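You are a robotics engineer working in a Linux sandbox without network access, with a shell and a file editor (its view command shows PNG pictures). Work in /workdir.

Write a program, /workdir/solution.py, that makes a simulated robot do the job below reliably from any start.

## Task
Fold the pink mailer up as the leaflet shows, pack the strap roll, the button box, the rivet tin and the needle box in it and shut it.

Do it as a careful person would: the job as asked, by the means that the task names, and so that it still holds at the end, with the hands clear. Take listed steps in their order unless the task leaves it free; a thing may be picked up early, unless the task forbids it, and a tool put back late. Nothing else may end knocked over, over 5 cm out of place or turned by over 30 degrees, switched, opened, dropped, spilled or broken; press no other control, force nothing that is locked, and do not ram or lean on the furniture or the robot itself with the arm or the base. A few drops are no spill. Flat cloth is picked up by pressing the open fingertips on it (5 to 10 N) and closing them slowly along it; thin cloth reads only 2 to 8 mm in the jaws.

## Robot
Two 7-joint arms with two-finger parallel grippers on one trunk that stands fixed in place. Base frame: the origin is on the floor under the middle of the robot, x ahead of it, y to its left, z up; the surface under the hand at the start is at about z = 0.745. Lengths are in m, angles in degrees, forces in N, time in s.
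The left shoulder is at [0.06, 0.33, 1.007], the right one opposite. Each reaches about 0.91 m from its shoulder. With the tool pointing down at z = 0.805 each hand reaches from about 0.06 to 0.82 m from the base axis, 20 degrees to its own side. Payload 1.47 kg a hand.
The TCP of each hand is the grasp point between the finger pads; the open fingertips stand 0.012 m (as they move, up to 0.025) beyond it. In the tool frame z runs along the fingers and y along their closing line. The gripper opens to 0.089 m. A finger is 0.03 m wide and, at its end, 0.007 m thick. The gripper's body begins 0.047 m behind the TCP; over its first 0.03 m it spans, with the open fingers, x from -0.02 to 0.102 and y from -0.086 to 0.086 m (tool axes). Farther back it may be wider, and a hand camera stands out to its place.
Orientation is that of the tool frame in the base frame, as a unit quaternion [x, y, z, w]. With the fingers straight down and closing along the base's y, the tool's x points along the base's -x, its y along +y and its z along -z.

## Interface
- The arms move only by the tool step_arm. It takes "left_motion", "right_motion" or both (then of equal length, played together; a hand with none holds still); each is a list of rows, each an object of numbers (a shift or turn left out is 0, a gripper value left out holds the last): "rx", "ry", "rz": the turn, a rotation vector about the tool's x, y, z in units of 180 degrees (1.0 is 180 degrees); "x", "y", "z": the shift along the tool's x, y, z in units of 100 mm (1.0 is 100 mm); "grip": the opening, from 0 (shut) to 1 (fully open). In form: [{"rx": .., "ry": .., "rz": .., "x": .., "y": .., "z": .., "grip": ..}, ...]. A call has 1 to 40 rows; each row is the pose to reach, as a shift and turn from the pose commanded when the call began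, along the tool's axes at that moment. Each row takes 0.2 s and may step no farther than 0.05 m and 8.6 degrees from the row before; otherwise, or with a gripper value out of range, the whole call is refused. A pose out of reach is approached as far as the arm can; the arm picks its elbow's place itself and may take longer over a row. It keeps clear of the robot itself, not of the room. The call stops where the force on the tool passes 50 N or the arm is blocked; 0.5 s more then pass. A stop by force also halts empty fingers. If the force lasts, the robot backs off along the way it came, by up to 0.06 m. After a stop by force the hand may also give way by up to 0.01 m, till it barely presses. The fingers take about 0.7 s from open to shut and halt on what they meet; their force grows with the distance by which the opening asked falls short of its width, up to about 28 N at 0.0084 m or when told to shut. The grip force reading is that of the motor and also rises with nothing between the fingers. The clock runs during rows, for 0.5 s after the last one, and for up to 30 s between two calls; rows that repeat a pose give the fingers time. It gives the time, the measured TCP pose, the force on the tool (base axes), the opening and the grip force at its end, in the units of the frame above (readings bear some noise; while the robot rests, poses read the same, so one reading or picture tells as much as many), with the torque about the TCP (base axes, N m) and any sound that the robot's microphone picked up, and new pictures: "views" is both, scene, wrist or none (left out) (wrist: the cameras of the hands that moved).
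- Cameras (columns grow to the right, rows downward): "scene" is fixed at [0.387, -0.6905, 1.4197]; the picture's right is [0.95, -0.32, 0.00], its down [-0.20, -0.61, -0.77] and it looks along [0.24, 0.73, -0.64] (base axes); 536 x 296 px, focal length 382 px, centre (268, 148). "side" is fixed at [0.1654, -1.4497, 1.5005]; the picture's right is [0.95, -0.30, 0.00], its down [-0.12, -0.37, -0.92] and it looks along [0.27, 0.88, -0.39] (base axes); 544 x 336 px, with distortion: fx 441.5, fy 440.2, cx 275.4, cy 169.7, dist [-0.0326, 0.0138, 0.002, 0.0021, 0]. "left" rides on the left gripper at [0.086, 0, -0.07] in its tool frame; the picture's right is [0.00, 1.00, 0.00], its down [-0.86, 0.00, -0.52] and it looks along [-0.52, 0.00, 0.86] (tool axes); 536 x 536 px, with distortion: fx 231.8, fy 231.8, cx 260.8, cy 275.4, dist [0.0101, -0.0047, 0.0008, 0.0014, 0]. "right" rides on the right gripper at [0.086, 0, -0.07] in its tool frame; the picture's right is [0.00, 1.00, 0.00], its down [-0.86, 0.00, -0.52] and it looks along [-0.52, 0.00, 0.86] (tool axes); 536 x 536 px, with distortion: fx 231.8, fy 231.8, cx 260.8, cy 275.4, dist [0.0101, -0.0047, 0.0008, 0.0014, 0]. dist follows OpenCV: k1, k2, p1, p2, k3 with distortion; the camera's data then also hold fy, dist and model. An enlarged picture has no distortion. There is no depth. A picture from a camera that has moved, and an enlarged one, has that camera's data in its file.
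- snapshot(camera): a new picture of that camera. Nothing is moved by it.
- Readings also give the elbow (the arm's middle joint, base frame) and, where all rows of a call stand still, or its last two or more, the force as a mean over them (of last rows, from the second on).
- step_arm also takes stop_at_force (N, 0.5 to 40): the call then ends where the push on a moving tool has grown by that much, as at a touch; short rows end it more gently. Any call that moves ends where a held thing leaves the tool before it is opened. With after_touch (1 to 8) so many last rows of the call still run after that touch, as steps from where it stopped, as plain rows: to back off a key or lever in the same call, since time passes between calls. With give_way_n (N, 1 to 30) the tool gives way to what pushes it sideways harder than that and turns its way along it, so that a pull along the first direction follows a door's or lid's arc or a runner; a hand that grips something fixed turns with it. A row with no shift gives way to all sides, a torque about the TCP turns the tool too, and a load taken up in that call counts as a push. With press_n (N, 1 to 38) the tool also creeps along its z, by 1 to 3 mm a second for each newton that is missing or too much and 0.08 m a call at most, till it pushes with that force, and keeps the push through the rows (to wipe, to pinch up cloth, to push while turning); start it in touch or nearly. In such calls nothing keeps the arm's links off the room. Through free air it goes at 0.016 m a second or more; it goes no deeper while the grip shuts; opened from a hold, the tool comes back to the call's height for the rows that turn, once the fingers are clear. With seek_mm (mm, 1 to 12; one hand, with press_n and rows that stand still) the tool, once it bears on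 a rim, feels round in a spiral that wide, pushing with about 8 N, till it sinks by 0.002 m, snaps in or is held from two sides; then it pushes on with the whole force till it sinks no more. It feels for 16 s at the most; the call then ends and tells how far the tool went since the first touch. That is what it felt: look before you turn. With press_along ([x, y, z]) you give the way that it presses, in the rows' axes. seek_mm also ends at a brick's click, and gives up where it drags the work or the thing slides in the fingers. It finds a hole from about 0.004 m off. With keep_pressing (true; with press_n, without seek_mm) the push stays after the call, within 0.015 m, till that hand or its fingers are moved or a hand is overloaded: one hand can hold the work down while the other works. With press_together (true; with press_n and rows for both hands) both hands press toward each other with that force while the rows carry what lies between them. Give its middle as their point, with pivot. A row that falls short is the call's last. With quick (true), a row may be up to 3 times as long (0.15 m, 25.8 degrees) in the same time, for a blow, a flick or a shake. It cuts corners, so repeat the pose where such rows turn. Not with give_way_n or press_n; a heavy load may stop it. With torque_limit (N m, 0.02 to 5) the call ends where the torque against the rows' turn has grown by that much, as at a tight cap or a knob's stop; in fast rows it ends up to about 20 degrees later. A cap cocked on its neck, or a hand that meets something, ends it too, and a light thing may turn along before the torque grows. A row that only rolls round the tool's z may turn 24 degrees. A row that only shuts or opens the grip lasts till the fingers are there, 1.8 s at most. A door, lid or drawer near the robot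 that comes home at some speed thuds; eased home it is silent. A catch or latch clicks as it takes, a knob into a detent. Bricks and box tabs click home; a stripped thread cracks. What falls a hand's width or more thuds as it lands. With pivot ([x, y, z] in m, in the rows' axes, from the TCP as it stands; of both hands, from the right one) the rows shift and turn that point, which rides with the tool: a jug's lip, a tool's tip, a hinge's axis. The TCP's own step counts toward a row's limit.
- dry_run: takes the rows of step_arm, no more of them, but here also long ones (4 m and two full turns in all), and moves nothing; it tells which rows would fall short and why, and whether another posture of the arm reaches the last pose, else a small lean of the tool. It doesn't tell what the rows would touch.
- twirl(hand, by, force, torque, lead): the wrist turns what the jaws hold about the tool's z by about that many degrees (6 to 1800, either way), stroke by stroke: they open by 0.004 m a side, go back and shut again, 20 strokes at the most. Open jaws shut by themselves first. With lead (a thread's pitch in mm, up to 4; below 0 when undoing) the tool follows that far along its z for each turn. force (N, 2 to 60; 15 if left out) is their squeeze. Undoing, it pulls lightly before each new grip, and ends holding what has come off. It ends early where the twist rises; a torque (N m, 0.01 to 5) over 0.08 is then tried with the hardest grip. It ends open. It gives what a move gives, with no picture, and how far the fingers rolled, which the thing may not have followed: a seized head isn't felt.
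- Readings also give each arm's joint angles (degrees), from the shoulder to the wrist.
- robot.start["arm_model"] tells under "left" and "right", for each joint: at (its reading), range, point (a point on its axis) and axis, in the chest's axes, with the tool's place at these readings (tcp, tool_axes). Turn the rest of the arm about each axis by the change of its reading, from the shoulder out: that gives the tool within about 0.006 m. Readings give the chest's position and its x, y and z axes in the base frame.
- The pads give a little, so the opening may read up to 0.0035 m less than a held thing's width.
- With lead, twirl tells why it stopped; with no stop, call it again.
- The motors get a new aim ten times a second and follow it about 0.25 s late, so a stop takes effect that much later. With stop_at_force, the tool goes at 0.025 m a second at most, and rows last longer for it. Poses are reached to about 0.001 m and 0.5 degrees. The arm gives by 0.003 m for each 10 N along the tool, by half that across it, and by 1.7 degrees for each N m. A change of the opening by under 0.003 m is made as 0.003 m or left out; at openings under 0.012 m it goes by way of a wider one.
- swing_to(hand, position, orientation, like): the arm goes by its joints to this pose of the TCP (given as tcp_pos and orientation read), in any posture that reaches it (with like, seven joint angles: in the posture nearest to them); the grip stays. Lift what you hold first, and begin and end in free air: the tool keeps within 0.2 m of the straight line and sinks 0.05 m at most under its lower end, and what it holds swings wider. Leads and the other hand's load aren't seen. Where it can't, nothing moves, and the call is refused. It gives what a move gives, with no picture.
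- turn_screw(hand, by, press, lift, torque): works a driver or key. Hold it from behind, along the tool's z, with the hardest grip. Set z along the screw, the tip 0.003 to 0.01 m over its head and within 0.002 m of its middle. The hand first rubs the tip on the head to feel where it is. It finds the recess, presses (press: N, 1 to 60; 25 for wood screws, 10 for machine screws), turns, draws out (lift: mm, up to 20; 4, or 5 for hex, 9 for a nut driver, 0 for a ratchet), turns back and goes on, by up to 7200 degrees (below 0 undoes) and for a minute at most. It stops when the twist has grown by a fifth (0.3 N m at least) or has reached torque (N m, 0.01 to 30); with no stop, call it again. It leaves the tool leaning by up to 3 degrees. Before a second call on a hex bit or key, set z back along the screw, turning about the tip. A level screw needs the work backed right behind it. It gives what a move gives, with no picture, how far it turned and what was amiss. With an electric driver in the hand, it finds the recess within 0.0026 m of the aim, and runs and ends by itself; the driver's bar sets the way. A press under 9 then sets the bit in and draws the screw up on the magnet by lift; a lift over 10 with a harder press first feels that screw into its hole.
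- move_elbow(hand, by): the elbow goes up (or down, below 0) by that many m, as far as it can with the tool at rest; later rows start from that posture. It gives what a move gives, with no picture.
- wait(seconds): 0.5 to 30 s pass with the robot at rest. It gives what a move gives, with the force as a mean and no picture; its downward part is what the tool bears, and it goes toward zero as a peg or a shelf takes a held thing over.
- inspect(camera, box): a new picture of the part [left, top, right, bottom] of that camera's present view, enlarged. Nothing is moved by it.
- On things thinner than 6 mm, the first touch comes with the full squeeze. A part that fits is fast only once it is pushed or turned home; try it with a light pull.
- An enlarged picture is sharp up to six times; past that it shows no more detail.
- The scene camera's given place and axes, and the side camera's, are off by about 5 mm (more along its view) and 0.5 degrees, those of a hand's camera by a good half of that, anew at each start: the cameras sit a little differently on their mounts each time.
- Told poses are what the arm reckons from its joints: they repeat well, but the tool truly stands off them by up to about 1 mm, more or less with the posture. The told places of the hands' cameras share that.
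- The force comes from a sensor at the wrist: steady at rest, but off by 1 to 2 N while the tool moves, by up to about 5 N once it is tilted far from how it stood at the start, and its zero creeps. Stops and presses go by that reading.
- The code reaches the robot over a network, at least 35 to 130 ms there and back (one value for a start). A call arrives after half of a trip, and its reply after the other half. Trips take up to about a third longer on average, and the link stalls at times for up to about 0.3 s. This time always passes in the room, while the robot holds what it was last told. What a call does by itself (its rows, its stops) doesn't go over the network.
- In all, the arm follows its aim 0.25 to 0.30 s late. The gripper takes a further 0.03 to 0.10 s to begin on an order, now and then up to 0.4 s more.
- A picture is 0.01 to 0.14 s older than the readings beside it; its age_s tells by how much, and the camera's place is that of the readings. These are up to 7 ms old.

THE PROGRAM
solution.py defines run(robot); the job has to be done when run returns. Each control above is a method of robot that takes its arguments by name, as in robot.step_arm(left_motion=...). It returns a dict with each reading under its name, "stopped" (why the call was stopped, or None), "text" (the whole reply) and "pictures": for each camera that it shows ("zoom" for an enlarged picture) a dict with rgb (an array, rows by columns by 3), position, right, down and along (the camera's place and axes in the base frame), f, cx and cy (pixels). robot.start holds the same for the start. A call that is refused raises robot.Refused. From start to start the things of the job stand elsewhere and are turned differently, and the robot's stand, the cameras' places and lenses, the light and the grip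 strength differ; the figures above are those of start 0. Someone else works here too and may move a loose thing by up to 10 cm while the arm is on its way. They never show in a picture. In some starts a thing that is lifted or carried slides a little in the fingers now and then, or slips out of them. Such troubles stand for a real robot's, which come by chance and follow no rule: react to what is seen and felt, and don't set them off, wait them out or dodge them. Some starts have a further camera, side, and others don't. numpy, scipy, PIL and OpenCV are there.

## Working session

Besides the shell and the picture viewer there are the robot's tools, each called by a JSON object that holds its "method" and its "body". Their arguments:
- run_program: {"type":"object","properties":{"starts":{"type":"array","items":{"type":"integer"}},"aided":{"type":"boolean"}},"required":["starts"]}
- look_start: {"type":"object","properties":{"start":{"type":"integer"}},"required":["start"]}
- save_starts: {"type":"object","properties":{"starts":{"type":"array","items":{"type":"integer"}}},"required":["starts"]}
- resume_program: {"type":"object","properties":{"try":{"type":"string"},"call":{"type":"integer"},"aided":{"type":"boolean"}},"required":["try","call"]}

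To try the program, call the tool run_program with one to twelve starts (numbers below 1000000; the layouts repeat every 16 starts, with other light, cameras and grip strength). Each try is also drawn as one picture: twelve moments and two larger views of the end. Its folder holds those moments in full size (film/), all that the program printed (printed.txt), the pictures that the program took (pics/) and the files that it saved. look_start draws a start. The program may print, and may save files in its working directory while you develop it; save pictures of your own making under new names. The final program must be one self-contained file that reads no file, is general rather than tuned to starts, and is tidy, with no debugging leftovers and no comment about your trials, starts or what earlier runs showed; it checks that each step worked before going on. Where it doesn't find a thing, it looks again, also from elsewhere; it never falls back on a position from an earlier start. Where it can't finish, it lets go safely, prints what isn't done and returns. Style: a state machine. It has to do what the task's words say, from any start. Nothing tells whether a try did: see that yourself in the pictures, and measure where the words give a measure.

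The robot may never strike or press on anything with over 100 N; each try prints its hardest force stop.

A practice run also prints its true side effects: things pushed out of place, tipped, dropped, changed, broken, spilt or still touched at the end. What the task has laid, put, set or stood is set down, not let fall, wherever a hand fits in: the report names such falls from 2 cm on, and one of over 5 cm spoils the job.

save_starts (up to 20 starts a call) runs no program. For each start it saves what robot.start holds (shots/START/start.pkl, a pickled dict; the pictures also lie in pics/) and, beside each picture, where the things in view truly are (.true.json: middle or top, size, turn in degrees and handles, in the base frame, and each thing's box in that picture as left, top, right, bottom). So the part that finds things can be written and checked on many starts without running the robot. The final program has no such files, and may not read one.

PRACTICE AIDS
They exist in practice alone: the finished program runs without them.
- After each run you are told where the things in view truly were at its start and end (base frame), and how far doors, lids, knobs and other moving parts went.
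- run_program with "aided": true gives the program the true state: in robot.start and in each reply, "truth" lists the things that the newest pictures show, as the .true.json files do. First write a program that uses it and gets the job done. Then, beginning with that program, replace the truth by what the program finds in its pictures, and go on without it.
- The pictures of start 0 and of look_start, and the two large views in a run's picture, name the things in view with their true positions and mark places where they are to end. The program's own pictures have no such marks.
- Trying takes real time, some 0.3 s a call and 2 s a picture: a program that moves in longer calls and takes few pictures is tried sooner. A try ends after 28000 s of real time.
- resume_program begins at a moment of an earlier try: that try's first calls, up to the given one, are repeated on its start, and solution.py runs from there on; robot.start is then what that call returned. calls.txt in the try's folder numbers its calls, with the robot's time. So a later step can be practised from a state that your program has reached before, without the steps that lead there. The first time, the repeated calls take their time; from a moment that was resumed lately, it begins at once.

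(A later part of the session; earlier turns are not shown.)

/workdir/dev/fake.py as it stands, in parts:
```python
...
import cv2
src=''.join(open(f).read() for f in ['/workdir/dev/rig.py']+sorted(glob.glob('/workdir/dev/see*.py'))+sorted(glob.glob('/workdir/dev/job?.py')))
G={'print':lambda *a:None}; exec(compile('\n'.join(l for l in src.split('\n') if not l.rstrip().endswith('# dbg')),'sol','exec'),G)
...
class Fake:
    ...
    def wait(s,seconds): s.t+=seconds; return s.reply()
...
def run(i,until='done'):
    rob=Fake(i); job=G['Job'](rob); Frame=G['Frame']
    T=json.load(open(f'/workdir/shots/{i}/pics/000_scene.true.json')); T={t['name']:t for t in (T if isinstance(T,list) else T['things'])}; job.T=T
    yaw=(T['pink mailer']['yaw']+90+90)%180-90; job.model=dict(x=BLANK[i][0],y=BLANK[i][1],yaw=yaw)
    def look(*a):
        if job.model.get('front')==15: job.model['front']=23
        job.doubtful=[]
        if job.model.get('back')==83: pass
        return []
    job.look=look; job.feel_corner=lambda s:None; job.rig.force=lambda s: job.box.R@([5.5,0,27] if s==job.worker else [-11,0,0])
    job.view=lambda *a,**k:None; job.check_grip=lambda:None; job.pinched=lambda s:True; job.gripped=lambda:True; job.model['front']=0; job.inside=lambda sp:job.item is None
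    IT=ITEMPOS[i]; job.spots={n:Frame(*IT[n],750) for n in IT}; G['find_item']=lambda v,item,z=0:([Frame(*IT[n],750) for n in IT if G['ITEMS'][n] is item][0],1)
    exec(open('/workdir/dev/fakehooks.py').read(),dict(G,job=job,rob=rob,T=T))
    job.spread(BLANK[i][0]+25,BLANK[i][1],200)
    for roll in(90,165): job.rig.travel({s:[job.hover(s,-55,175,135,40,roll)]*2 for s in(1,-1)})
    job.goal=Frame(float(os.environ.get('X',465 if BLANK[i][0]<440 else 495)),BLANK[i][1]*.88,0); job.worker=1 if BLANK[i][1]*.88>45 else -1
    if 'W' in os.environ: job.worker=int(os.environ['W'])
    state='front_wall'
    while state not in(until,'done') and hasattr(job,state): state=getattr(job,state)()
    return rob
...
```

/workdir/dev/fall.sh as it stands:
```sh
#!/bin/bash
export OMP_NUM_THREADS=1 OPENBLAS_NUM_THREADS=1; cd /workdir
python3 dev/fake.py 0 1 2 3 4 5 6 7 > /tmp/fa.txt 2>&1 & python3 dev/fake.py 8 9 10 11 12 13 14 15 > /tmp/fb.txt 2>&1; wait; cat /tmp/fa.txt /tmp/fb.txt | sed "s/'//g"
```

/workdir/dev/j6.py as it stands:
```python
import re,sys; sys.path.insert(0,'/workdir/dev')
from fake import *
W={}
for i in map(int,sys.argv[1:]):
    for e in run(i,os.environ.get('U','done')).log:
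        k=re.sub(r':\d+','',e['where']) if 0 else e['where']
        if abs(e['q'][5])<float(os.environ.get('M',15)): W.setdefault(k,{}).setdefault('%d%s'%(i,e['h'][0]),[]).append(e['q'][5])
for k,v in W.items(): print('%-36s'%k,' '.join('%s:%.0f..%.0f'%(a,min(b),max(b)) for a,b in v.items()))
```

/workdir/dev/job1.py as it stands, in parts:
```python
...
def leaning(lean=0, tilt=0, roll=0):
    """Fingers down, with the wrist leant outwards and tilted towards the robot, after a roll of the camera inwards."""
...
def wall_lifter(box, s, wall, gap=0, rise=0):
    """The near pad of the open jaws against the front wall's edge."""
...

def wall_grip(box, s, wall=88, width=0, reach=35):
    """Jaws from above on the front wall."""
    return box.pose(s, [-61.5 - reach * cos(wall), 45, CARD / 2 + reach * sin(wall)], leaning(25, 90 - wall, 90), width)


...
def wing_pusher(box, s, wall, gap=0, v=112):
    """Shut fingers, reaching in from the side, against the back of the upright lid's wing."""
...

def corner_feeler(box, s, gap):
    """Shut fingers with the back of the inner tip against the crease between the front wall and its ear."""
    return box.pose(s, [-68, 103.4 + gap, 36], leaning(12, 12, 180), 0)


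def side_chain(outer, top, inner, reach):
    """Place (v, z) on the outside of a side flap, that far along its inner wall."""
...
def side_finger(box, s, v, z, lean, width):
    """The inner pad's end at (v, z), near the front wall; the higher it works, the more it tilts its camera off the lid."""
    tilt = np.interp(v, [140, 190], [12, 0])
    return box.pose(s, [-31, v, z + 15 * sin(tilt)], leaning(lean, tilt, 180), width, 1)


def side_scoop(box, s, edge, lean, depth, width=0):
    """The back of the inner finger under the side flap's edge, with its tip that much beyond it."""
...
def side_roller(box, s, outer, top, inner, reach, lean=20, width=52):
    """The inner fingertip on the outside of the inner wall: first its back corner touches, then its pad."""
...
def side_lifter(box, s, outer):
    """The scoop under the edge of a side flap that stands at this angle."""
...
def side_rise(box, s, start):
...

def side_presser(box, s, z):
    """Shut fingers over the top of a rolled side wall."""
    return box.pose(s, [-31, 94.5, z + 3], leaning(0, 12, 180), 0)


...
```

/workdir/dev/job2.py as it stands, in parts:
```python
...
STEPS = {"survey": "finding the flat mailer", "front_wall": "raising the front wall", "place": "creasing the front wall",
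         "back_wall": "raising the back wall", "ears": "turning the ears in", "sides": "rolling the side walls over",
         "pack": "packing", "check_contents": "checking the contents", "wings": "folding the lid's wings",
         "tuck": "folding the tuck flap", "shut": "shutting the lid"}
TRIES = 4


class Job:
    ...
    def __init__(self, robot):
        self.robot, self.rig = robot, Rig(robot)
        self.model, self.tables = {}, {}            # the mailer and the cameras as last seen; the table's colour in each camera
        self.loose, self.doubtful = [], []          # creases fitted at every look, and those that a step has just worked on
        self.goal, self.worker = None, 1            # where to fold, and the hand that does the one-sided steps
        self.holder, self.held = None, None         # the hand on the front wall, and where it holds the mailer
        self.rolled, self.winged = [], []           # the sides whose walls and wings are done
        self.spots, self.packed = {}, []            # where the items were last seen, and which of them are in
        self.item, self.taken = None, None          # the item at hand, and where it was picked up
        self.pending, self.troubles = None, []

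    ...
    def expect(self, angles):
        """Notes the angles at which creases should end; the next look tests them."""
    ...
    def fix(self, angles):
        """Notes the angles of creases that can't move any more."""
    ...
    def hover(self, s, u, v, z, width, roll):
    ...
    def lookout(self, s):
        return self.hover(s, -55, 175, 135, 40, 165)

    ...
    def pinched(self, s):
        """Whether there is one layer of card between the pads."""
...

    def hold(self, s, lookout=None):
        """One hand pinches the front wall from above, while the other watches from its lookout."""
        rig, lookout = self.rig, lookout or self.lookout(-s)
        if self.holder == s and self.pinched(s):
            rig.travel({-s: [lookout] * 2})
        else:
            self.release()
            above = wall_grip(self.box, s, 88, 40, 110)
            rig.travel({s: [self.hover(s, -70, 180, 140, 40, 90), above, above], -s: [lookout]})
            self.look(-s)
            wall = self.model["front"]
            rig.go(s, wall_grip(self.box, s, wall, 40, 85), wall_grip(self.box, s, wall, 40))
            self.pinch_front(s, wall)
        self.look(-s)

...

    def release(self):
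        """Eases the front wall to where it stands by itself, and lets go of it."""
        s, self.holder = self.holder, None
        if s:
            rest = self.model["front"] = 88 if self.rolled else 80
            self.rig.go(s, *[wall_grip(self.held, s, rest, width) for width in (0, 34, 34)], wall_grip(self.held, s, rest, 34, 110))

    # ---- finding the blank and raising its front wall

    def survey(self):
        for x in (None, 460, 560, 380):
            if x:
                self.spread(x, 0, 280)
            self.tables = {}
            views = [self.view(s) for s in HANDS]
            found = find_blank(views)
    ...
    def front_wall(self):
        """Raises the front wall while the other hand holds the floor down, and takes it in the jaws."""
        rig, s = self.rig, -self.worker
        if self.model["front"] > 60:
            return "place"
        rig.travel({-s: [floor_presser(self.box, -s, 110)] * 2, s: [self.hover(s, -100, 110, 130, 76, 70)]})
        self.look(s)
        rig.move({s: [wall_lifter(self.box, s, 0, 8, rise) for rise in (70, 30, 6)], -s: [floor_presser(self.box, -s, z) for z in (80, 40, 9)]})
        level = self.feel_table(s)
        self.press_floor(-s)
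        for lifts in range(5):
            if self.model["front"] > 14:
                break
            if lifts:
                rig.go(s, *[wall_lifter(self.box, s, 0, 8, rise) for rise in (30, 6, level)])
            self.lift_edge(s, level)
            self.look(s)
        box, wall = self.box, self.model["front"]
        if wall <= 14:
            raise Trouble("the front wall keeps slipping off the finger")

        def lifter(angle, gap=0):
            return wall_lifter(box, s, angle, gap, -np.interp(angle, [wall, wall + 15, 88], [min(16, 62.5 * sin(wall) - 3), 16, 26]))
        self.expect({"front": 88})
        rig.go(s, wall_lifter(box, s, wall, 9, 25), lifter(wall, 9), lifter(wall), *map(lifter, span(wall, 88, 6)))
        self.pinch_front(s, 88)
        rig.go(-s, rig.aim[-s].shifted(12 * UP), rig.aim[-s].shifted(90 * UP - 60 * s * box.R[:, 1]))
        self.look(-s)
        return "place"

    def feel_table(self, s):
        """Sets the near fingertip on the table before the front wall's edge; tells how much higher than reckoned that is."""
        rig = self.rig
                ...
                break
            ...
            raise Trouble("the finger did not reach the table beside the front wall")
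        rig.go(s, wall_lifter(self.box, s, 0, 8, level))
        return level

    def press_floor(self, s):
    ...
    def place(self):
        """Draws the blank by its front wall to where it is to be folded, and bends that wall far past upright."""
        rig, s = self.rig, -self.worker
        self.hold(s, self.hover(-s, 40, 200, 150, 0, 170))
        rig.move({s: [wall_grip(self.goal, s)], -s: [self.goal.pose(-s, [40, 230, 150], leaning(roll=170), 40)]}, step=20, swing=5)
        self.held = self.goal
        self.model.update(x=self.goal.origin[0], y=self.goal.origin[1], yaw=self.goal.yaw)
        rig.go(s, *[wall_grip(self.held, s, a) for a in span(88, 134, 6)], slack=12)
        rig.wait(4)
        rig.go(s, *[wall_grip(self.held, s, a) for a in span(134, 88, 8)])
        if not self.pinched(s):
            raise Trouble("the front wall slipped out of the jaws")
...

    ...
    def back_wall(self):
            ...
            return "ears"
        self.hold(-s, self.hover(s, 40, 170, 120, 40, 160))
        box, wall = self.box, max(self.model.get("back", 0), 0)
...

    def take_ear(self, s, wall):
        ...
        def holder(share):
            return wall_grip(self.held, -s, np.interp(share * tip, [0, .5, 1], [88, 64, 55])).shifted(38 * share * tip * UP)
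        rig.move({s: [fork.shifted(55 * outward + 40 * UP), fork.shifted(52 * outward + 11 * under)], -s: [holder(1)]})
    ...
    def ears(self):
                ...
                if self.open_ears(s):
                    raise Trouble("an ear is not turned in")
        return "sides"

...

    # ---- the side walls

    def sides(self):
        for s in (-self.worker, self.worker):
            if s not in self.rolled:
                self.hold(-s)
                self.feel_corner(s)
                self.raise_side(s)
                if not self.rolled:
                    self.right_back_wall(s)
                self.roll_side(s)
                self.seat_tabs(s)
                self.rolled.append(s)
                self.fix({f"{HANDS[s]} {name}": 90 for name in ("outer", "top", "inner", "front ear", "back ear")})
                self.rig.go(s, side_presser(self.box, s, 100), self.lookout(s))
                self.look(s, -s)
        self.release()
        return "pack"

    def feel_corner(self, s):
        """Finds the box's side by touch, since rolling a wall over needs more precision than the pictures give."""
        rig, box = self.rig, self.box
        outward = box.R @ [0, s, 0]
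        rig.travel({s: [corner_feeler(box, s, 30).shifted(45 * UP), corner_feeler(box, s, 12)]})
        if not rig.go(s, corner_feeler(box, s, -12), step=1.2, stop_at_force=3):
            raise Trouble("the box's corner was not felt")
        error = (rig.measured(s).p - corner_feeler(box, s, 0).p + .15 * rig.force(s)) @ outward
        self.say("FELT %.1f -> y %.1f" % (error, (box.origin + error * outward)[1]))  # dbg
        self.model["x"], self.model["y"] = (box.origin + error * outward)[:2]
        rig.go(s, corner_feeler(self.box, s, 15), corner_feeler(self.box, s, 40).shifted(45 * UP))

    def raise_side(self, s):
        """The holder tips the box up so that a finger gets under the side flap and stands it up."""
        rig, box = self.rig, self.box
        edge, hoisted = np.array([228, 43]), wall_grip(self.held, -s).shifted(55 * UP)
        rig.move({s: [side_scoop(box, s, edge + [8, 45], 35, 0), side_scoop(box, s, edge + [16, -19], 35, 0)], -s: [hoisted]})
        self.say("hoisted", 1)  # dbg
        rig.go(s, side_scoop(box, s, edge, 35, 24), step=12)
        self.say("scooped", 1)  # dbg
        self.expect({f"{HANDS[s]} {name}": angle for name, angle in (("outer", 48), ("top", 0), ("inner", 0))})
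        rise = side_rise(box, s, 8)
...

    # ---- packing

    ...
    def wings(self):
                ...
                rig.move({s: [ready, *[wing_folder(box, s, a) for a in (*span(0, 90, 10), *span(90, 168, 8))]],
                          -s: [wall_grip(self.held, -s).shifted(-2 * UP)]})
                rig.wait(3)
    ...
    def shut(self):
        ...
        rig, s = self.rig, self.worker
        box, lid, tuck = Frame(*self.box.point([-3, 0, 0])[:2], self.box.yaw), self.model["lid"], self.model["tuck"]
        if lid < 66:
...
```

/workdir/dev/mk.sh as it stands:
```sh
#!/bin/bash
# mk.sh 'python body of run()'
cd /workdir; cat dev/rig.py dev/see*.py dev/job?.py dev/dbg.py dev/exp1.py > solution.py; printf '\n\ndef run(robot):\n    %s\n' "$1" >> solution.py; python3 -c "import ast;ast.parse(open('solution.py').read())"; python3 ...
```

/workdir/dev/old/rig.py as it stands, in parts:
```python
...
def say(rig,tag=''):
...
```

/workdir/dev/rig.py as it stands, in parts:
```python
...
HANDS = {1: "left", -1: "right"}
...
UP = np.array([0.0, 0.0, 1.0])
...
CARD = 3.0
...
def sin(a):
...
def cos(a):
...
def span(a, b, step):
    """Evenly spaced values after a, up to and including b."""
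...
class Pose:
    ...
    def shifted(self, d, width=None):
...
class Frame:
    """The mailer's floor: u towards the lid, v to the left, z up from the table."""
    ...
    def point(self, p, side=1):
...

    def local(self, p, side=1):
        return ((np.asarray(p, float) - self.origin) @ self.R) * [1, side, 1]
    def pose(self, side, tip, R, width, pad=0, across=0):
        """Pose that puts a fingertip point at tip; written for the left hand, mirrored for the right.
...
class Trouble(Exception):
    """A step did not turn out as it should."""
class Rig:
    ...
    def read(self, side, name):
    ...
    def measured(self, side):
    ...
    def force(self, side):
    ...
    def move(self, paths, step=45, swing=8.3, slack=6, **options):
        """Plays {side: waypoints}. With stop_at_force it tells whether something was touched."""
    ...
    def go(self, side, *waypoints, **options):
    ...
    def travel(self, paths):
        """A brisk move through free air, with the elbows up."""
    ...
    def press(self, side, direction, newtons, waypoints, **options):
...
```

```bash
cd /workdir; cp dev/job1.py dev/old/job1_060.py; cp dev/job2.py dev/old/job2_060.py
python3 - <<'EOF'
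import re
def sub(path, old, new, count=1):
    t=open(path).read(); assert t.count(old)>=1,(path,old); 
    if count==1: assert t.count(old)==1,(path,old,t.count(old))
    open(path,'w').write(t.replace(old,new))
J1,J2='dev/job1.py','dev/job2.py'
sub(J1,'''def wall_grip(box, s, wall=88, width=0, reach=35):
    """Jaws from above on the front wall."""
    return box.pose(s, [-61.5 - reach * cos(wall), 45, CARD / 2 + reach * sin(wall)], leaning(25, 90 - wall, 90), width)''',
'''def wall_grip(box, s, lean, wall, width, reach):
    """Jaws from above on the front wall."""
    return box.pose(s, [-61.5 - reach * cos(wall), 45, CARD / 2 + reach * sin(wall)], leaning(lean, 90 - wall, 90), width)''')
sub(J1,'''def corner_feeler(box, s, gap):
    """Shut fingers with the back of the inner tip against the crease between the front wall and its ear."""
    return box.pose(s, [-68, 103.4 + gap, 36], leaning(12, 12, 180), 0)


''','')
sub(J1,'''    """The inner pad's end at (v, z), near the front wall; the higher it works, the more it tilts its camera off the lid."""
    tilt = np.interp(v, [140, 190], [12, 0])
    return box.pose(s, [-31, v, z + 15 * sin(tilt)], leaning(lean, tilt, 180), width, 1)
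''','''    """The inner pad's end at (v, z), near the front wall; the closer in it works, the more it tilts its camera off the lid."""
    tilt = np.interp(v, [140, 190], [12, 0])
    return box.pose(s, [np.interp(v, [160, 205], [-31, -50]), v, z + 15 * sin(tilt)], leaning(lean, tilt, 180), width, 1)


def side_straddler(box, s, v, z, lean, width):
    """Jaws astride a side flap, with the outer pad's end at (v, z)."""
    return side_finger(box, s, v - width * cos(lean), z + width * sin(lean), lean, width)
''')
sub(J1,'''def side_presser(box, s, z):
    """Shut fingers over the top of a rolled side wall."""
    return box.pose(s, [-31, 94.5, z + 3], leaning(0, 12, 180), 0)
''','''def side_clamp(box, s, z, width=0):
    """Upright jaws centred on a rolled side wall."""
    return side_finger(box, s, 94.5 - width / 2, z, 0, width)
''')
sub('dev/rig.py','''    def local(self, p, side=1):''','''    def moved(self, u, v):
        return Frame(*self.point([u, v, 0])[:2], self.yaw, self.origin[2])

    def local(self, p, side=1):''')

t=open(J2).read()
a=t.index('    def hold(self, s, lookout=None):'); b=t.index('    # ---- finding the blank')
t=t[:a]+'''    def grip(self, wall=88, width=0, reach=35):
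        return wall_grip(self.held, self.holder, self.lean, wall, width, reach)

    def hold(self, s, lean=LEAN, watch=LOOKOUT, stray=40):
        """One hand pinches the front wall from above while the other watches, and draws a mailer that has strayed to the work place."""
        rig = self.rig
        if (self.holder, self.lean) == (s, lean) and self.pinched(s):
            rig.travel({-s: [self.hover(-s, *watch)] * 2})
        else:
            self.release()
            above = wall_grip(self.box, s, lean, 88, 40, 110)
            rig.travel({s: [self.hover(s, -70, 180, 140, 40, 90), above, above], -s: [self.hover(-s, *watch)]})
            self.look(-s)
            wall = self.model["front"]
            rig.go(s, *[wall_grip(self.box, s, lean, wall, 40, reach) for reach in (85, 35)])
            self.pinch_front(s, lean, wall)
        self.look(-s)
        flap_ends = [(0, 230, 0), (0, -230, 0)]
        if np.abs(self.box.point(flap_ends) - self.goal.point(flap_ends)).max() > stray:
            self.held = self.goal
            self.model.update(x=self.goal.origin[0], y=self.goal.origin[1], yaw=self.goal.yaw)
            rig.move({s: [self.grip()], -s: [self.hover(-s, *watch)]}, step=20, swing=5)
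            self.look(-s)

    def pinch_front(self, s, lean, wall):
        self.rig.go(s, *[wall_grip(self.box, s, lean, wall, width, 35) for width in (22, 12, 0, 0)])
        if not self.pinched(s):
            raise Trouble("the front wall is not between the pads")
        self.holder, self.held, self.lean = s, self.box, lean
        self.model["front"] = 88
        self.rig.go(s, self.grip())

    def release(self):
        """Eases the front wall to where it stands by itself, and lets go of it."""
        if self.holder:
            rest = self.model["front"] = 88 if self.rolled else 80
            s, way = self.holder, [self.grip(rest, width) for width in (0, 34, 34)] + [self.grip(rest, 34, 110)]
            self.holder = None
            self.rig.go(s, *way)

'''+t[b:]
a=t.index('    # ---- the side walls'); b=t.index('    # ---- packing')
t=t[:a]+'''    # ---- the side walls

    def flaps(self):
        """Gives both side flaps a set, so that a finger can get behind them."""
        for s in (-self.worker, self.worker):
            if self.flap_is_flat(s):
                self.hold(-s)
                self.raise_flap(s)
                self.look(s, -s)
                if self.flap_is_flat(s):
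                    raise Trouble("a side flap is not up")
        return "sides"

    def flap_is_flat(self, s):
        return s not in self.curled and self.model.get(HANDS[s] + " outer", 0) < 27

    def raise_flap(self, s):
        """The holder tips the box up so that a finger gets under the side flap and stands it up."""
        rig, box = self.rig, self.box
        edge, hoisted = np.array([228, 43]), self.grip().shifted(55 * UP)
        rig.move({s: [side_scoop(box, s, edge + [8, 45], 35, 0), side_scoop(box, s, edge + [16, -19], 35, 0)], -s: [hoisted]})
        self.say("hoisted", 1)  # dbg
        rig.go(s, side_scoop(box, s, edge, 35, 24), step=12)
        self.say("scooped", 1)  # dbg
        self.expect({HANDS[s] + " outer": 48})
        rise = side_rise(box, s, 8)
        rig.move({s: rise + rise[-1:] * 4 + rise[:2:-2] + [side_lifter(box, s, 20)], -s: [hoisted.shifted(-55 * t * UP) for t in span(0, 1, .2)]})
        rig.travel({s: [side_scoop(box, s, [225, 125], 35, 0), self.lookout(s)]})

    def sides(self):
        for s in (self.worker, -self.worker):
            if s not in self.rolled:
                if self.flap_is_flat(s):
                    return "flaps"
                self.hold(-s)
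                self.rig.travel({s: [side_scoop(self.box, s, [225, 125], 35, 0)]})
                if not self.rolled:
                    self.right_back_wall(s)
                if s in self.curled:
                    self.close_side(s)
                else:
                    self.roll_side(s)
                self.seat_tabs(s)
                self.rolled.append(s)
                self.fix({f"{HANDS[s]} {name}": 90 for name in ("outer", "top", "inner", "front ear", "back ear")})
                self.rig.go(s, side_clamp(self.box, s, 100), self.lookout(s))
                self.look(s, -s)
        self.release()
        return "pack"

    def right_back_wall(self, s):
        """Turning the ears in leaves the back wall leaning out; a light push on the lid stands it up again."""
        box, wall = self.box, min(self.model["back"], 72) - 2
        self.rig.travel({s: [wing_pusher(box, s, wall, 16, 190)]})
        self.rig.go(s, wing_pusher(box, s, wall, 16), *[wing_pusher(box, s, a) for a in (*span(wall, 101, 4), 101, 101, 97, 93, 89, 85)],
                    wing_pusher(box, s, 85, 6, 190))
        self.say("righted",1)  # dbg
        self.model["back"] = 86
        self.rig.travel({s: [side_scoop(box, s, [225, 125], 35, 0)]})

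    def roll_side(self, s):
        """Rolls the flap over the ears: the upper crease is bent first, by a push close to it."""
        rig, box = self.rig, self.box.moved(0, -1.5 * s)
        rig.travel({s: [side_scoop(box, s, [228, 80], 35, 0), side_lifter(box, s, 20)]})
        rig.go(s, *side_rise(box, s, 20))
        bends = ((16, 12, 34), (28, 12, 28), (42, 12, 22), (56, 12, 18), (70, 14, 18), (84, 16, 18), (100, 18, 18), (104, 22, 18),
                 (96, 34, 24, 18, 52), (92, 44, 32, 14, 46), (90, 54, 40, 8, 40), (90, 64, 47, 2, 32))
        self.curled[s] = rig.clicks
        self.expect({f"{HANDS[s]} {name}": 55 for name in ("outer", "top", "inner")})
        rig.go(s, *[side_roller(box, s, 90, *bend) for bend in bends], step=8)
        self.say("rolled")  # dbg

    def close_side(self, s):
        """Takes a flap that has sprung back after its rolling between the open jaws, and brings it over the ears again."""
        box = self.box
        self.rig.travel({s: [side_straddler(box, s, 190, z, 45, 85) for z in (70, 28)]})
        way = ((140, 28, 45, 85), (101, 40, 40, 66), (101, 36, 20, 52), (101, 28, 10, 44), (101, 22, 2, 32))
        self.rig.go(s, *[side_straddler(box, s, *step) for step in way], step=8, swing=4)
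        self.say("rolled")  # dbg

    def seat_tabs(self, s):
        """Squeezes the double wall low down and drags its inner side to the floor, then presses on its top, till the tabs click."""
        rig, box = self.rig, self.box
        for squeezes in range(4):
            if squeezes:
                rig.go(s, *[side_finger(box, s, 75, z, 0, 28) for z in (8, 8, 15)])
            rig.go(s, *[side_finger(box, s, 99.5 - width, 15, 0, width) for width in (26, 22, 18, 14)], *[side_clamp(box, s, 15)] * 3)
            self.say("squeezed w %.1f" % rig.measured(s).width)  # dbg
            if not 13 < rig.measured(s).width < 30:
                break
        if rig.measured(s).width > 13:
            raise Trouble("a side wall can't be squeezed shut")
        box = box.moved(0, np.clip(.7 * rig.force(s) @ box.R[:, 1], -3, 3))
        rig.go(s, side_clamp(box, s, 15), side_clamp(box, s, 5), step=1.5)
        self.say("dragged")  # dbg
        rig.go(s, *[side_clamp(box, s, 6, width) for width in (16, 26, 34, 34)], side_clamp(box, s, 85, 34),
               *[side_clamp(box, s, z) for z in (85, 85, 70, 65, 62)])
        rig.press(s, -UP, 27, [side_clamp(box, s, 62)] * 8)
        self.say("pressed")  # dbg
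        if rig.clicks == self.curled[s]:
            raise Trouble("the tabs of a side wall do not click in")

'''+t[b:]
open(J2,'w').write(t)
sub(J2,'''"ears": "turning the ears in", "sides": "rolling the side walls over",
         "pack": "packing", "check_contents": "checking the contents", "wings": "folding the lid's wings",
         "tuck": "folding the tuck flap", "shut": "shutting the lid"}
TRIES = 4
''','''"ears": "turning the ears in", "flaps": "raising the side flaps",
         "sides": "rolling the side walls over", "pack": "packing", "check_contents": "checking the contents",
         "wings": "folding the lid's wings", "tuck": "folding the tuck flap", "shut": "shutting the lid"}
TRIES = 5
LOOKOUT = (-55, 175, 135, 40, 165)      # from where a hand watches the mailer: u, v, z, opening and roll
LEAN = 25                               # the holder leans out of the other hand's way
''')
sub(J2,'''        self.holder, self.held = None, None         # the hand on the front wall, and where it holds the mailer
''','''        self.holder, self.held = None, None         # the hand on the front wall, and where it holds the mailer
        self.lean = LEAN
        self.curled = {}                            # for each side flap that was rolled, the number of clicks heard before
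''')
sub(J2,"return self.hover(s, -55, 175, 135, 40, 165)","return self.hover(s, *LOOKOUT)")
sub(J2,"self.pinch_front(s, 88)","self.pinch_front(s, LEAN, 88)")
sub(J2,'''        self.hold(s, self.hover(-s, 40, 200, 150, 0, 170))
        rig.move({s: [wall_grip(self.goal, s)], -s: [self.goal.pose(-s, [40, 230, 150], leaning(roll=170), 40)]}, step=20, swing=5)
        self.held = self.goal
        self.model.update(x=self.goal.origin[0], y=self.goal.origin[1], yaw=self.goal.yaw)
        rig.go(s, *[wall_grip(self.held, s, a) for a in span(88, 134, 6)], slack=12)
        rig.wait(4)
        rig.go(s, *[wall_grip(self.held, s, a) for a in span(134, 88, 8)])
''','''        self.hold(s, watch=(40, 215, 150, 40, 170), stray=4)
        rig.go(s, *map(self.grip, span(88, 134, 6)), slack=12)
        rig.wait(4)
        rig.go(s, *map(self.grip, span(134, 88, 8)))
''')
sub(J2,"self.hold(-s, self.hover(s, 40, 170, 120, 40, 160))","self.hold(-s, 0, (40, 170, 120, 40, 160))")
sub(J2,"return wall_grip(self.held, -s, np.interp(share * tip, [0, .5, 1], [88, 64, 55])).shifted(38 * share * tip * UP)","return self.grip(np.interp(share * tip, [0, .5, 1], [88, 64, 55])).shifted(38 * share * tip * UP)")
sub(J2,'''                    raise Trouble("an ear is not turned in")
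        return "sides"''','''                    raise Trouble("an ear is not turned in")
        return "flaps"''')
sub(J2,"-s: [wall_grip(self.held, -s).shifted(-2 * UP)]","-s: [self.grip().shifted(-2 * UP)]")
sub(J2,"box, lid, tuck = Frame(*self.box.point([-3, 0, 0])[:2], self.box.yaw), self.model","box, lid, tuck = self.box.moved(-3, 0), self.model")
sub(J2,'''        """Sets the near fingertip on the table before the front wall's edge; tells how much higher than reckoned that is."""''','''        """Sets the near fingertip firmly on the table before the front wall's edge; tells how much higher than reckoned it is then."""''')
sub(J2,'''        rig.go(s, wall_lifter(self.box, s, 0, 8, level))
        return level
''','''        level -= 1.2
        rig.go(s, wall_lifter(self.box, s, 0, 8, level))
        return level
''')
EOF
sed -i 's/job.feel_corner=lambda s:None; //' dev/fake.py; grep -n "wall_grip\|side_presser" dev/job2.py; cat dev/fakehooks.py; python3 -m pyflakes --version
```

```text
121:        return wall_grip(self.held, self.holder, self.lean, wall, width, reach)
130:            above = wall_grip(self.box, s, lean, 88, 40, 110)
134:            rig.go(s, *[wall_grip(self.box, s, lean, wall, 40, reach) for reach in (85, 35)])
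145:        self.rig.go(s, *[wall_grip(self.box, s, lean, wall, width, 35) for width in (22, 12, 0, 0)])
python3.13: No module named pyflakes
```

```bash
cd /workdir; grep -h righted runs/060*/log.txt runs/058_start[348]*/log.txt| cut -c1-140 | head; dev/fall.sh; python3 dev/j6.py 1 2 10 6 14
```

```text
242 righted | b=87 f=88 lfe=90 rbe=82 rfe=88 Z b=32 li=70 rbe=32 | 461 15 747 y3 t0 | L 0.1 0.1 0.2 R 0.1 -0.2 0.7 
208 righted | b=87 f=88 lbe=83 lfe=89 rfe=94 Z b=32 lbe=32 ri=70 | 493 85 747 y-3 t0 | L 0.2 0.3 0.4 R 1.1 0.5 -2.2 
294 righted | b=86 f=88 lbe=83 lfe=89 rfe=88 Z b=32 lbe=32 | 493 90 747 y-2 t0 | L 0.2 0.4 2.7 R 0.5 0.6 -2.3 
357 righted | b=86 f=88 lbe=83 lfe=89 rfe=94 rt=63 Z b=32 lbe=32 | 489 89 746 y-3 t0 | L 0.2 0.4 1.3 R 0.2 0.5 -2.0 
462 righted | b=82 f=85 lbe=82 lfe=89 l=11 rfe=93 Z b=32 lbe=34 | 489 94 748 y-3 t1 | L -0.5 -1.0 4.2 R 0.3 0.6 -2.2 
213 righted | b=87 f=88 lbe=83 lfe=89 rfe=91 Z b=32 lbe=32 ri=68 | 491 68 747 y-5 t0 | L -0.2 -0.1 -0.1 R -0.5 -0.4 0.2 
272 righted | b=86 f=88 lfe=92 rbe=83 rfe=89 Z b=32 li=70 rbe=32 | 491 -23 747 y5 t0 | L 1.0 -0.3 -0.3 R -0.7 0.1 0.0 
200 righted | b=86 f=88 lfe=93 rbe=83 rfe=85 Z b=32 li=70 rbe=32 | 493 -74 747 y4 t0 | L 0.6 1.0 0.9 R -0.5 0.6 2.3 
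203 righted | b=86 f=88 lfe=90 rbe=81 rfe=94 Z b=32 li=68 rbe=32 | 485 -63 747 y6 t0 | L -0.7 0.3 0.1 R -0.7 -0.6 3.3 
230 righted | b=87 f=88 lfe=94 rbe=86 rfe=88 Z b=32 li=68 rbe=32 | 493 -28 747 y4 t0 | L 0.7 -0.8 -0.3 R -0.6 -0.4 0.6 
0 t=446 el 2 [34, 37] l J3 -23..69 sw -9..57 r J3 -13..42 sw -5..15 maxy 0.577 {lim: 1, jump: 1}
1 t=454 el 7 [3, 40] l J3 -27..25 sw -13..16 r J3 -42..72 sw -11..62 maxy 0.413 {lim: 1}
2 t=451 el 6 [41, 26] l J3 -40..71 sw -9..58 r J3 -51..45 sw -11..13 maxy 0.581 {lim: 1}
3 t=457 el 5 [40, 2, 74] l J3 -42..162 sw -31..40 r J3 -22..69 sw -8..57 maxy 0.399 {lim: 1, jump: 2}
4 t=454 el 6 [53, 79] l J3 -30..43 sw -7..18 r J3 -22..69 sw -6..58 maxy 0.375 {lim: 1, jump: 1}
5 t=453 el 6 [70, 46] l J3 -36..43 sw -11..21 r J3 -21..70 sw -7..60 maxy 0.408 {lim: 1, jump: 1}
6 t=450 el 4 [99, 12] l J3 -37..20 sw -11..12 r J3 -20..68 sw -6..55 maxy 0.350 {lim: 4}
7 t=449 el 3 [43, 7] l J3 -32..59 sw -13..19 r J3 -22..69 sw -6..58 maxy 0.365 {lim: 1, jump: 1}
8 t=450 el 4 [62, 12] l J3 -39..40 sw -11..18 r J3 -22..69 sw -13..58 maxy 0.393 {lim: 1}
9 t=449 el 2 [24, 47] l J3 -13..36 sw -7..24 r J3 -21..70 sw -6..60 maxy 0.411 {lim: 1}
10 t=455 el 8 [7, 23] l J3 -26..28 sw -10..18 r J3 -42..72 sw -11..61 maxy 0.415 {lim: 1}
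11 t=451 el 4 [40, 6] l J3 -34..26 sw -13..14 r J3 -21..68 sw -11..56 maxy 0.361 {lim: 4}
12 t=447 el 2 [29, 3] l J3 -27..38 sw -7..14 r J3 -20..70 sw -3..61 maxy 0.383 {lim: 1}
13 t=452 el 5 [75, 3] l J3 -43..83 sw -11..35 r J3 -22..69 sw -8..57 maxy 0.373 {lim: 1}
14 t=446 el 2 [14, 41] l J3 -22..68 sw -8..57 r J3 -29..28 sw -10..9 maxy 0.581 {lim: 1}
15 t=453 el 6 [16, 20] l J3 -25..51 sw -10..22 r J3 -20..70 sw -6..60 maxy 0.404 {lim: 1, jump: 1}
release:868<hold:839                 1l:14..14 1r:11..14 2r:4..12 10l:13..13 10r:12..14 6l:5..10 14r:6..12
back_wall:999                        1r:-14..15 2l:-2..14 10r:-11..10 6r:14..14 14l:5..11
back_wall:1001                       1r:-7..8 2l:4..14 10r:-5..10 14l:10..14
hold:844<ears:1033                   1l:14..14 1r:11..15 2r:9..14 10l:13..15 10r:12..13 6l:5..12 14r:6..14
pinch_front:855<hold:845             1l:14..14 1r:11..11 2r:8..9 10l:12..13 10r:12..12 6l:5..5 14r:5..6
hold:844<flaps:1061                  1l:14..14 2r:8..14 10l:12..15 6l:5..12 14r:5..13
roll_side:1121<sides:1094            1r:10..15 1l:10..15 2l:11..14 2r:9..15 10r:10..14 10l:10..15 6r:13..14 6l:12..15 14l:12..14 14r:11..14
front_wall:926                       2r:2..14
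pinch_front:855<front_wall:927       2r:2..2
pinch_front:860<front_wall:927       2r:2..2
hold:851<place:976                   2r:6..13
seat_tabs:1142<sides:1095            2l:14..15 6r:12..13 14l:14..15
seat_tabs:1143<sides:1095            2l:14..14 6r:12..12 14l:14..14
press_floor:950<front_wall:911       10r:14..15
seat_tabs:1136<sides:1095            6r:13..14
```

```bash
cd /workdir; dev/mk.sh 'drive(robot)'
V=lim,jump python3 dev/fake.py 6 3 | cut -c1-170
```

```text
6 t=450 el 4 [99, 12] l J3 -37..20 sw -11..12 r J3 -20..68 sw -6..55 maxy 0.350 {'lim': 4}
     back_wall:999 r lim -0 [-77, 51, 65, 134, 25, 24, -175]
     fly:810<stow:1224 r lim -1 [3, -19, -9, 158, -13, 23, -174]
     fly:810<stow:1238 r lim -0 [2, -19, -7, 158, -12, 23, -175]
     fly:810<park:815 r lim -0 [2, -19, -7, 158, -12, 23, -175]
3 t=457 el 5 [40, 2, 74] l J3 -42..162 sw -31..40 r J3 -22..69 sw -8..57 maxy 0.399 {'lim': 1, 'jump': 2}
     hold:841<back_wall:991 l jump 32 [-80, 9, 117, 141, 4, 28, -59]
     back_wall:999 r lim -0 [-69, 54, 68, 137, 31, 14, -175]
     back_wall:999 r jump 33 [-52, 37, 51, 129, 58, 34, -173]
```

{"method": "run_program", "body": {"starts": [1,2,8,12,30,16,21,22,25,26,29,31], "aided": true}}

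```text
start 1: the program ran to its end; ended at 633 s after 370 calls; force stops 1, the hardest at 50 N; side effects: none; picture: runs/061_start1/film.png
truly, at the start (base frame, m): pink mailer middle [0.422, 0.03, 0.746], turned -85.0 degrees; strap roll middle [0.502, 0.355, 0.76], turned -93.0 degrees; pink mailer inside top [0.426, 0.03, 0.748], turned -85.0 degrees; button box middle [0.412, 0.365, 0.759], turned -99.0 degrees; rivet tin middle [0.503, -0.32, 0.759], turned -67.0 degrees; needle box middle [0.418, -0.35, 0.758], turned -73.0 degrees; pink mailer right inner wall middle [0.437, -0.169, 0.746], turned to 0.0 degrees (shut 90.0, open 0.0); pink mailer right wall top middle [0.435, -0.135, 0.746], turned to 0.0 degrees (shut 90.0, open 0.0); pink mailer right outer wall middle [0.432, -0.1, 0.746], turned to 0.0 degrees (shut 90.0, open 0.0); pink mailer right back ear middle [0.523, -0.085, 0.746], turned to 0.0 degrees (shut 90.0, open 0.0); pink mailer right front ear middle [0.34, -0.1, 0.746], turned to -0.0 degrees (shut 90.0, open 0.0); notions tray middle [0.461, -0.335, 0.75], turned -70.0 degrees; pink mailer right lid wing middle [0.615, -0.066, 0.746], turned to 0.0 degrees (shut 90.0, open 0.0); pink mailer left wall top middle [0.409, 0.194, 0.746], turned to 0.0 degrees (shut 90.0, open 0.0); pink mailer left inner wall middle [0.406, 0.228, 0.746], turned to 0.0 degrees (shut 90.0, open 0.0); pink mailer left outer wall middle [0.411, 0.159, 0.746], turned to 0.0 degrees (shut 90.0, open 0.0)
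truly, at the end (base frame, m): pink mailer middle [0.452, 0.013, 0.746], turned -88.0 degrees; strap roll middle [0.481, 0.045, 0.758], turned -130.0 degrees; pink mailer inside top [0.456, 0.013, 0.748], turned -88.0 degrees; button box middle [0.424, 0.047, 0.757], turned 92.0 degrees; rivet tin middle [0.486, -0.019, 0.757], turned -23.0 degrees; needle box middle [0.44, -0.027, 0.756], turned -86.0 degrees; pink mailer left wall top middle [0.448, 0.108, 0.809], turned to 93.1 degrees (shut 90.0, open 0.0); pink mailer right wall top middle [0.456, -0.082, 0.81], turned to 87.4 degrees (shut 90.0, open 0.0); pink mailer left front ear middle [0.414, 0.106, 0.777], turned to 89.5 degrees (shut 90.0, open 0.0); pink mailer right front ear middle [0.422, -0.084, 0.777], turned to 89.5 degrees (shut 90.0, open 0.0); pink mailer left outer wall middle [0.448, 0.111, 0.778], turned to 89.6 degrees (shut 90.0, open 0.0); pink mailer right outer wall middle [0.456, -0.086, 0.778], turned to 89.6 degrees (shut 90.0, open 0.0); pink mailer left lid wing middle [0.449, 0.098, 0.784], turned to 95.2 degrees (shut 90.0, open 0.0); pink mailer left inner wall middle [0.448, 0.104, 0.778], turned to 86.2 degrees (shut 90.0, open 0.0); pink mailer right inner wall middle [0.456, -0.079, 0.779], turned to 91.9 degrees (shut 90.0, open 0.0); pink mailer right lid wing middle [0.456, -0.071, 0.784], turned to 98.6 degrees (shut 90.0, open 0.0)
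truly, parts that move: pink mailer right inner wall turns from 90 (shut) to 0 (open) degrees: 0 at the start, 0 to 109.9 on the way, 91.9 at the end; pink mailer right wall top turns from 90 (shut) to 0 (open) degrees: 0 at the start, 0 to 88.8 on the way, 87.4 at the end; pink mailer right outer wall turns from 90 (shut) to 0 (open) degrees: 0 at the start, 0 to 90.4 on the way, 89.6 at the end; pink mailer right back ear turns from 90 (shut) to 0 (open) degrees: 0 at the start, -24.1 to 148.9 on the way, 89.6 at the end; pink mailer right front ear turns from 90 (shut) to 0 (open) degrees: -0 at the start, -0.3 to 163.3 on the way, 89.5 at the end; pink mailer right lid wing turns from 90 (shut) to 0 (open) degrees: 0 at the start, 0 to 166.9 on the way, 98.6 at the end; pink mailer left wall top turns from 90 (shut) to 0 (open) degrees: 0 at the start, 0 to 99.5 on the way, 93.1 at the end; pink mailer left inner wall turns from 90 (shut) to 0 (open) degrees: 0 at the start, 0 to 108.6 on the way, 86.2 at the end
   SHORT stopped in row 12 (right hand): the force on the tool passed its limit at 50 N (the readings are from after the stop); the commanded pose is now the measured one [array([ 22.,   1.,  20., 151.,   8.,  21., -51.]), array([ 14.,  28.,  24., 124.,  45.,  18., -12.])] [array([-1.9,  1. , -0.5]), array([ 1.5, -0.4,  2.9])]
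40 front_wall TROUBLE a hand ran into something
493 wings TROUBLE a wing is not folded
The mailer is folded, packed and shut.

start 2: the program ran to its end; ended at 681 s after 392 calls; force stops 0; side effects: none; picture: runs/061_start2/film.png
truly, at the start (base frame, m): pink mailer middle [0.436, 0.052, 0.746], turned -107.0 degrees; strap roll middle [0.542, 0.392, 0.76], turned -82.0 degrees; pink mailer inside top [0.44, 0.051, 0.748], turned -107.0 degrees; button box middle [0.452, 0.384, 0.759], turned -88.0 degrees; rivet tin middle [0.551, -0.307, 0.759], turned -69.0 degrees; needle box middle [0.466, -0.335, 0.758], turned -75.0 degrees; pink mailer right inner wall middle [0.379, -0.139, 0.746], turned to 0.0 degrees (shut 90.0, open 0.0); pink mailer right wall top middle [0.389, -0.106, 0.746], turned to 0.0 degrees (shut 90.0, open 0.0); pink mailer right back ear middle [0.489, -0.092, 0.746], turned to 0.0 degrees (shut 90.0, open 0.0); pink mailer right outer wall middle [0.399, -0.073, 0.746], turned to 0.0 degrees (shut 90.0, open 0.0); pink mailer left inner wall middle [0.493, 0.243, 0.746], turned to 0.0 degrees (shut 90.0, open 0.0); pink mailer left wall top middle [0.483, 0.21, 0.746], turned to 0.0 degrees (shut 90.0, open 0.0); pink mailer left outer wall middle [0.473, 0.176, 0.746], turned to 0.0 degrees (shut 90.0, open 0.0); pink mailer left front ear middle [0.383, 0.195, 0.746], turned to -0.0 degrees (shut 90.0, open 0.0); pink mailer right lid wing middle [0.582, -0.107, 0.746], turned to 0.0 degrees (shut 90.0, open 0.0); trim tray middle [0.497, 0.388, 0.75], turned -85.0 degrees
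truly, at the end (base frame, m): pink mailer middle [0.474, 0.032, 0.746], turned -84.0 degrees; strap roll middle [0.5, 0.07, 0.758], turned -114.0 degrees; pink mailer inside top [0.478, 0.033, 0.748], turned -84.0 degrees; button box middle [0.443, 0.064, 0.757], turned 96.0 degrees; rivet tin middle [0.507, 0.001, 0.757], turned -22.0 degrees; needle box middle [0.463, -0.004, 0.756], turned -84.0 degrees; pink mailer left wall top middle [0.463, 0.127, 0.809], turned to 92.4 degrees (shut 90.0, open 0.0); pink mailer right wall top middle [0.485, -0.063, 0.809], turned to 90.4 degrees (shut 90.0, open 0.0); pink mailer left front ear middle [0.429, 0.123, 0.777], turned to 89.5 degrees (shut 90.0, open 0.0); pink mailer right front ear middle [0.451, -0.066, 0.777], turned to 89.5 degrees (shut 90.0, open 0.0); pink mailer left outer wall middle [0.463, 0.13, 0.778], turned to 89.6 degrees (shut 90.0, open 0.0); pink mailer right outer wall middle [0.485, -0.066, 0.778], turned to 89.6 degrees (shut 90.0, open 0.0); pink mailer left lid wing middle [0.465, 0.116, 0.784], turned to 96.2 degrees (shut 90.0, open 0.0); pink mailer left inner wall middle [0.464, 0.123, 0.778], turned to 86.9 degrees (shut 90.0, open 0.0); pink mailer right inner wall middle [0.484, -0.059, 0.778], turned to 88.9 degrees (shut 90.0, open 0.0); pink mailer right lid wing middle [0.484, -0.051, 0.784], turned to 97.4 degrees (shut 90.0, open 0.0)
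truly, parts that move: pink mailer right inner wall turns from 90 (shut) to 0 (open) degrees: 0 at the start, 0 to 106 on the way, 88.9 at the end; pink mailer right wall top turns from 90 (shut) to 0 (open) degrees: 0 at the start, 0 to 92.8 on the way, 90.4 at the end; pink mailer right back ear turns from 90 (shut) to 0 (open) degrees: 0 at the start, -23.1 to 149.4 on the way, 89.6 at the end; pink mailer right outer wall turns from 90 (shut) to 0 (open) degrees: 0 at the start, 0 to 90.4 on the way, 89.6 at the end; pink mailer left inner wall turns from 90 (shut) to 0 (open) degrees: 0 at the start, 0 to 108.5 on the way, 86.9 at the end; pink mailer left wall top turns from 90 (shut) to 0 (open) degrees: 0 at the start, 0 to 99.4 on the way, 92.4 at the end; pink mailer left outer wall turns from 90 (shut) to 0 (open) degrees: 0 at the start, 0 to 90.4 on the way, 89.6 at the end; pink mailer left front ear turns from 90 (shut) to 0 (open) degrees: -0 at the start, -0 to 169.6 on the way, 89.5 at the end
39 front_wall TROUBLE the front wall's edge was not felt
82 front_wall TROUBLE the front wall's edge was not felt
632 shut TROUBLE the lid does not stay shut
The mailer is folded, packed and shut.

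start 8: the program ran to its end; ended at 536 s after 293 calls; force stops 0; side effects: none; picture: runs/061_start8/film.png
truly, at the start (base frame, m): pink mailer middle [0.445, -0.045, 0.746], turned -104.0 degrees; strap roll middle [0.545, 0.335, 0.76], turned -70.0 degrees; pink mailer inside top [0.449, -0.046, 0.748], turned -104.0 degrees; button box middle [0.459, 0.308, 0.759], turned -75.0 degrees; rivet tin middle [0.562, -0.34, 0.759], turned -78.0 degrees; needle box middle [0.474, -0.355, 0.758], turned -83.0 degrees; pink mailer right inner wall middle [0.398, -0.239, 0.746], turned to 0.0 degrees (shut 90.0, open 0.0); pink mailer right wall top middle [0.406, -0.206, 0.746], turned to 0.0 degrees (shut 90.0, open 0.0); pink mailer left front ear middle [0.384, 0.095, 0.746], turned to -0.0 degrees (shut 90.0, open 0.0); pink mailer right outer wall middle [0.414, -0.172, 0.746], turned to 0.0 degrees (shut 90.0, open 0.0); pink mailer right back ear middle [0.505, -0.186, 0.746], turned to 0.0 degrees (shut 90.0, open 0.0); notions tray middle [0.518, -0.348, 0.75], turned -80.0 degrees; pink mailer left wall top middle [0.483, 0.115, 0.746], turned to 0.0 degrees (shut 90.0, open 0.0); pink mailer left outer wall middle [0.475, 0.081, 0.746], turned to 0.0 degrees (shut 90.0, open 0.0); pink mailer left inner wall middle [0.491, 0.148, 0.746], turned to 0.0 degrees (shut 90.0, open 0.0); pink mailer right front ear middle [0.327, -0.143, 0.746], turned to -0.0 degrees (shut 90.0, open 0.0)
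truly, at the end (base frame, m): pink mailer middle [0.485, -0.024, 0.746], turned -87.0 degrees; strap roll middle [0.513, 0.015, 0.758], turned -107.0 degrees; pink mailer inside top [0.489, -0.023, 0.748], turned -87.0 degrees; button box middle [0.461, 0.012, 0.757], turned 93.0 degrees; rivet tin middle [0.513, -0.056, 0.757], turned -35.0 degrees; needle box middle [0.469, -0.061, 0.756], turned -88.0 degrees; pink mailer right wall top middle [0.49, -0.119, 0.809], turned to 92.0 degrees (shut 90.0, open 0.0); pink mailer left wall top middle [0.48, 0.071, 0.81], turned to 89.6 degrees (shut 90.0, open 0.0); pink mailer left front ear middle [0.445, 0.069, 0.777], turned to 89.5 degrees (shut 90.0, open 0.0); pink mailer right front ear middle [0.456, -0.121, 0.777], turned to 89.5 degrees (shut 90.0, open 0.0); pink mailer right outer wall middle [0.49, -0.122, 0.778], turned to 89.6 degrees (shut 90.0, open 0.0); pink mailer left outer wall middle [0.479, 0.075, 0.778], turned to 89.6 degrees (shut 90.0, open 0.0); pink mailer right lid wing middle [0.49, -0.108, 0.784], turned to 95.8 degrees (shut 90.0, open 0.0); pink mailer left lid wing middle [0.48, 0.061, 0.784], turned to 95.7 degrees (shut 90.0, open 0.0); pink mailer right inner wall middle [0.49, -0.115, 0.778], turned to 87.3 degrees (shut 90.0, open 0.0); pink mailer left inner wall middle [0.48, 0.068, 0.779], turned to 89.8 degrees (shut 90.0, open 0.0)
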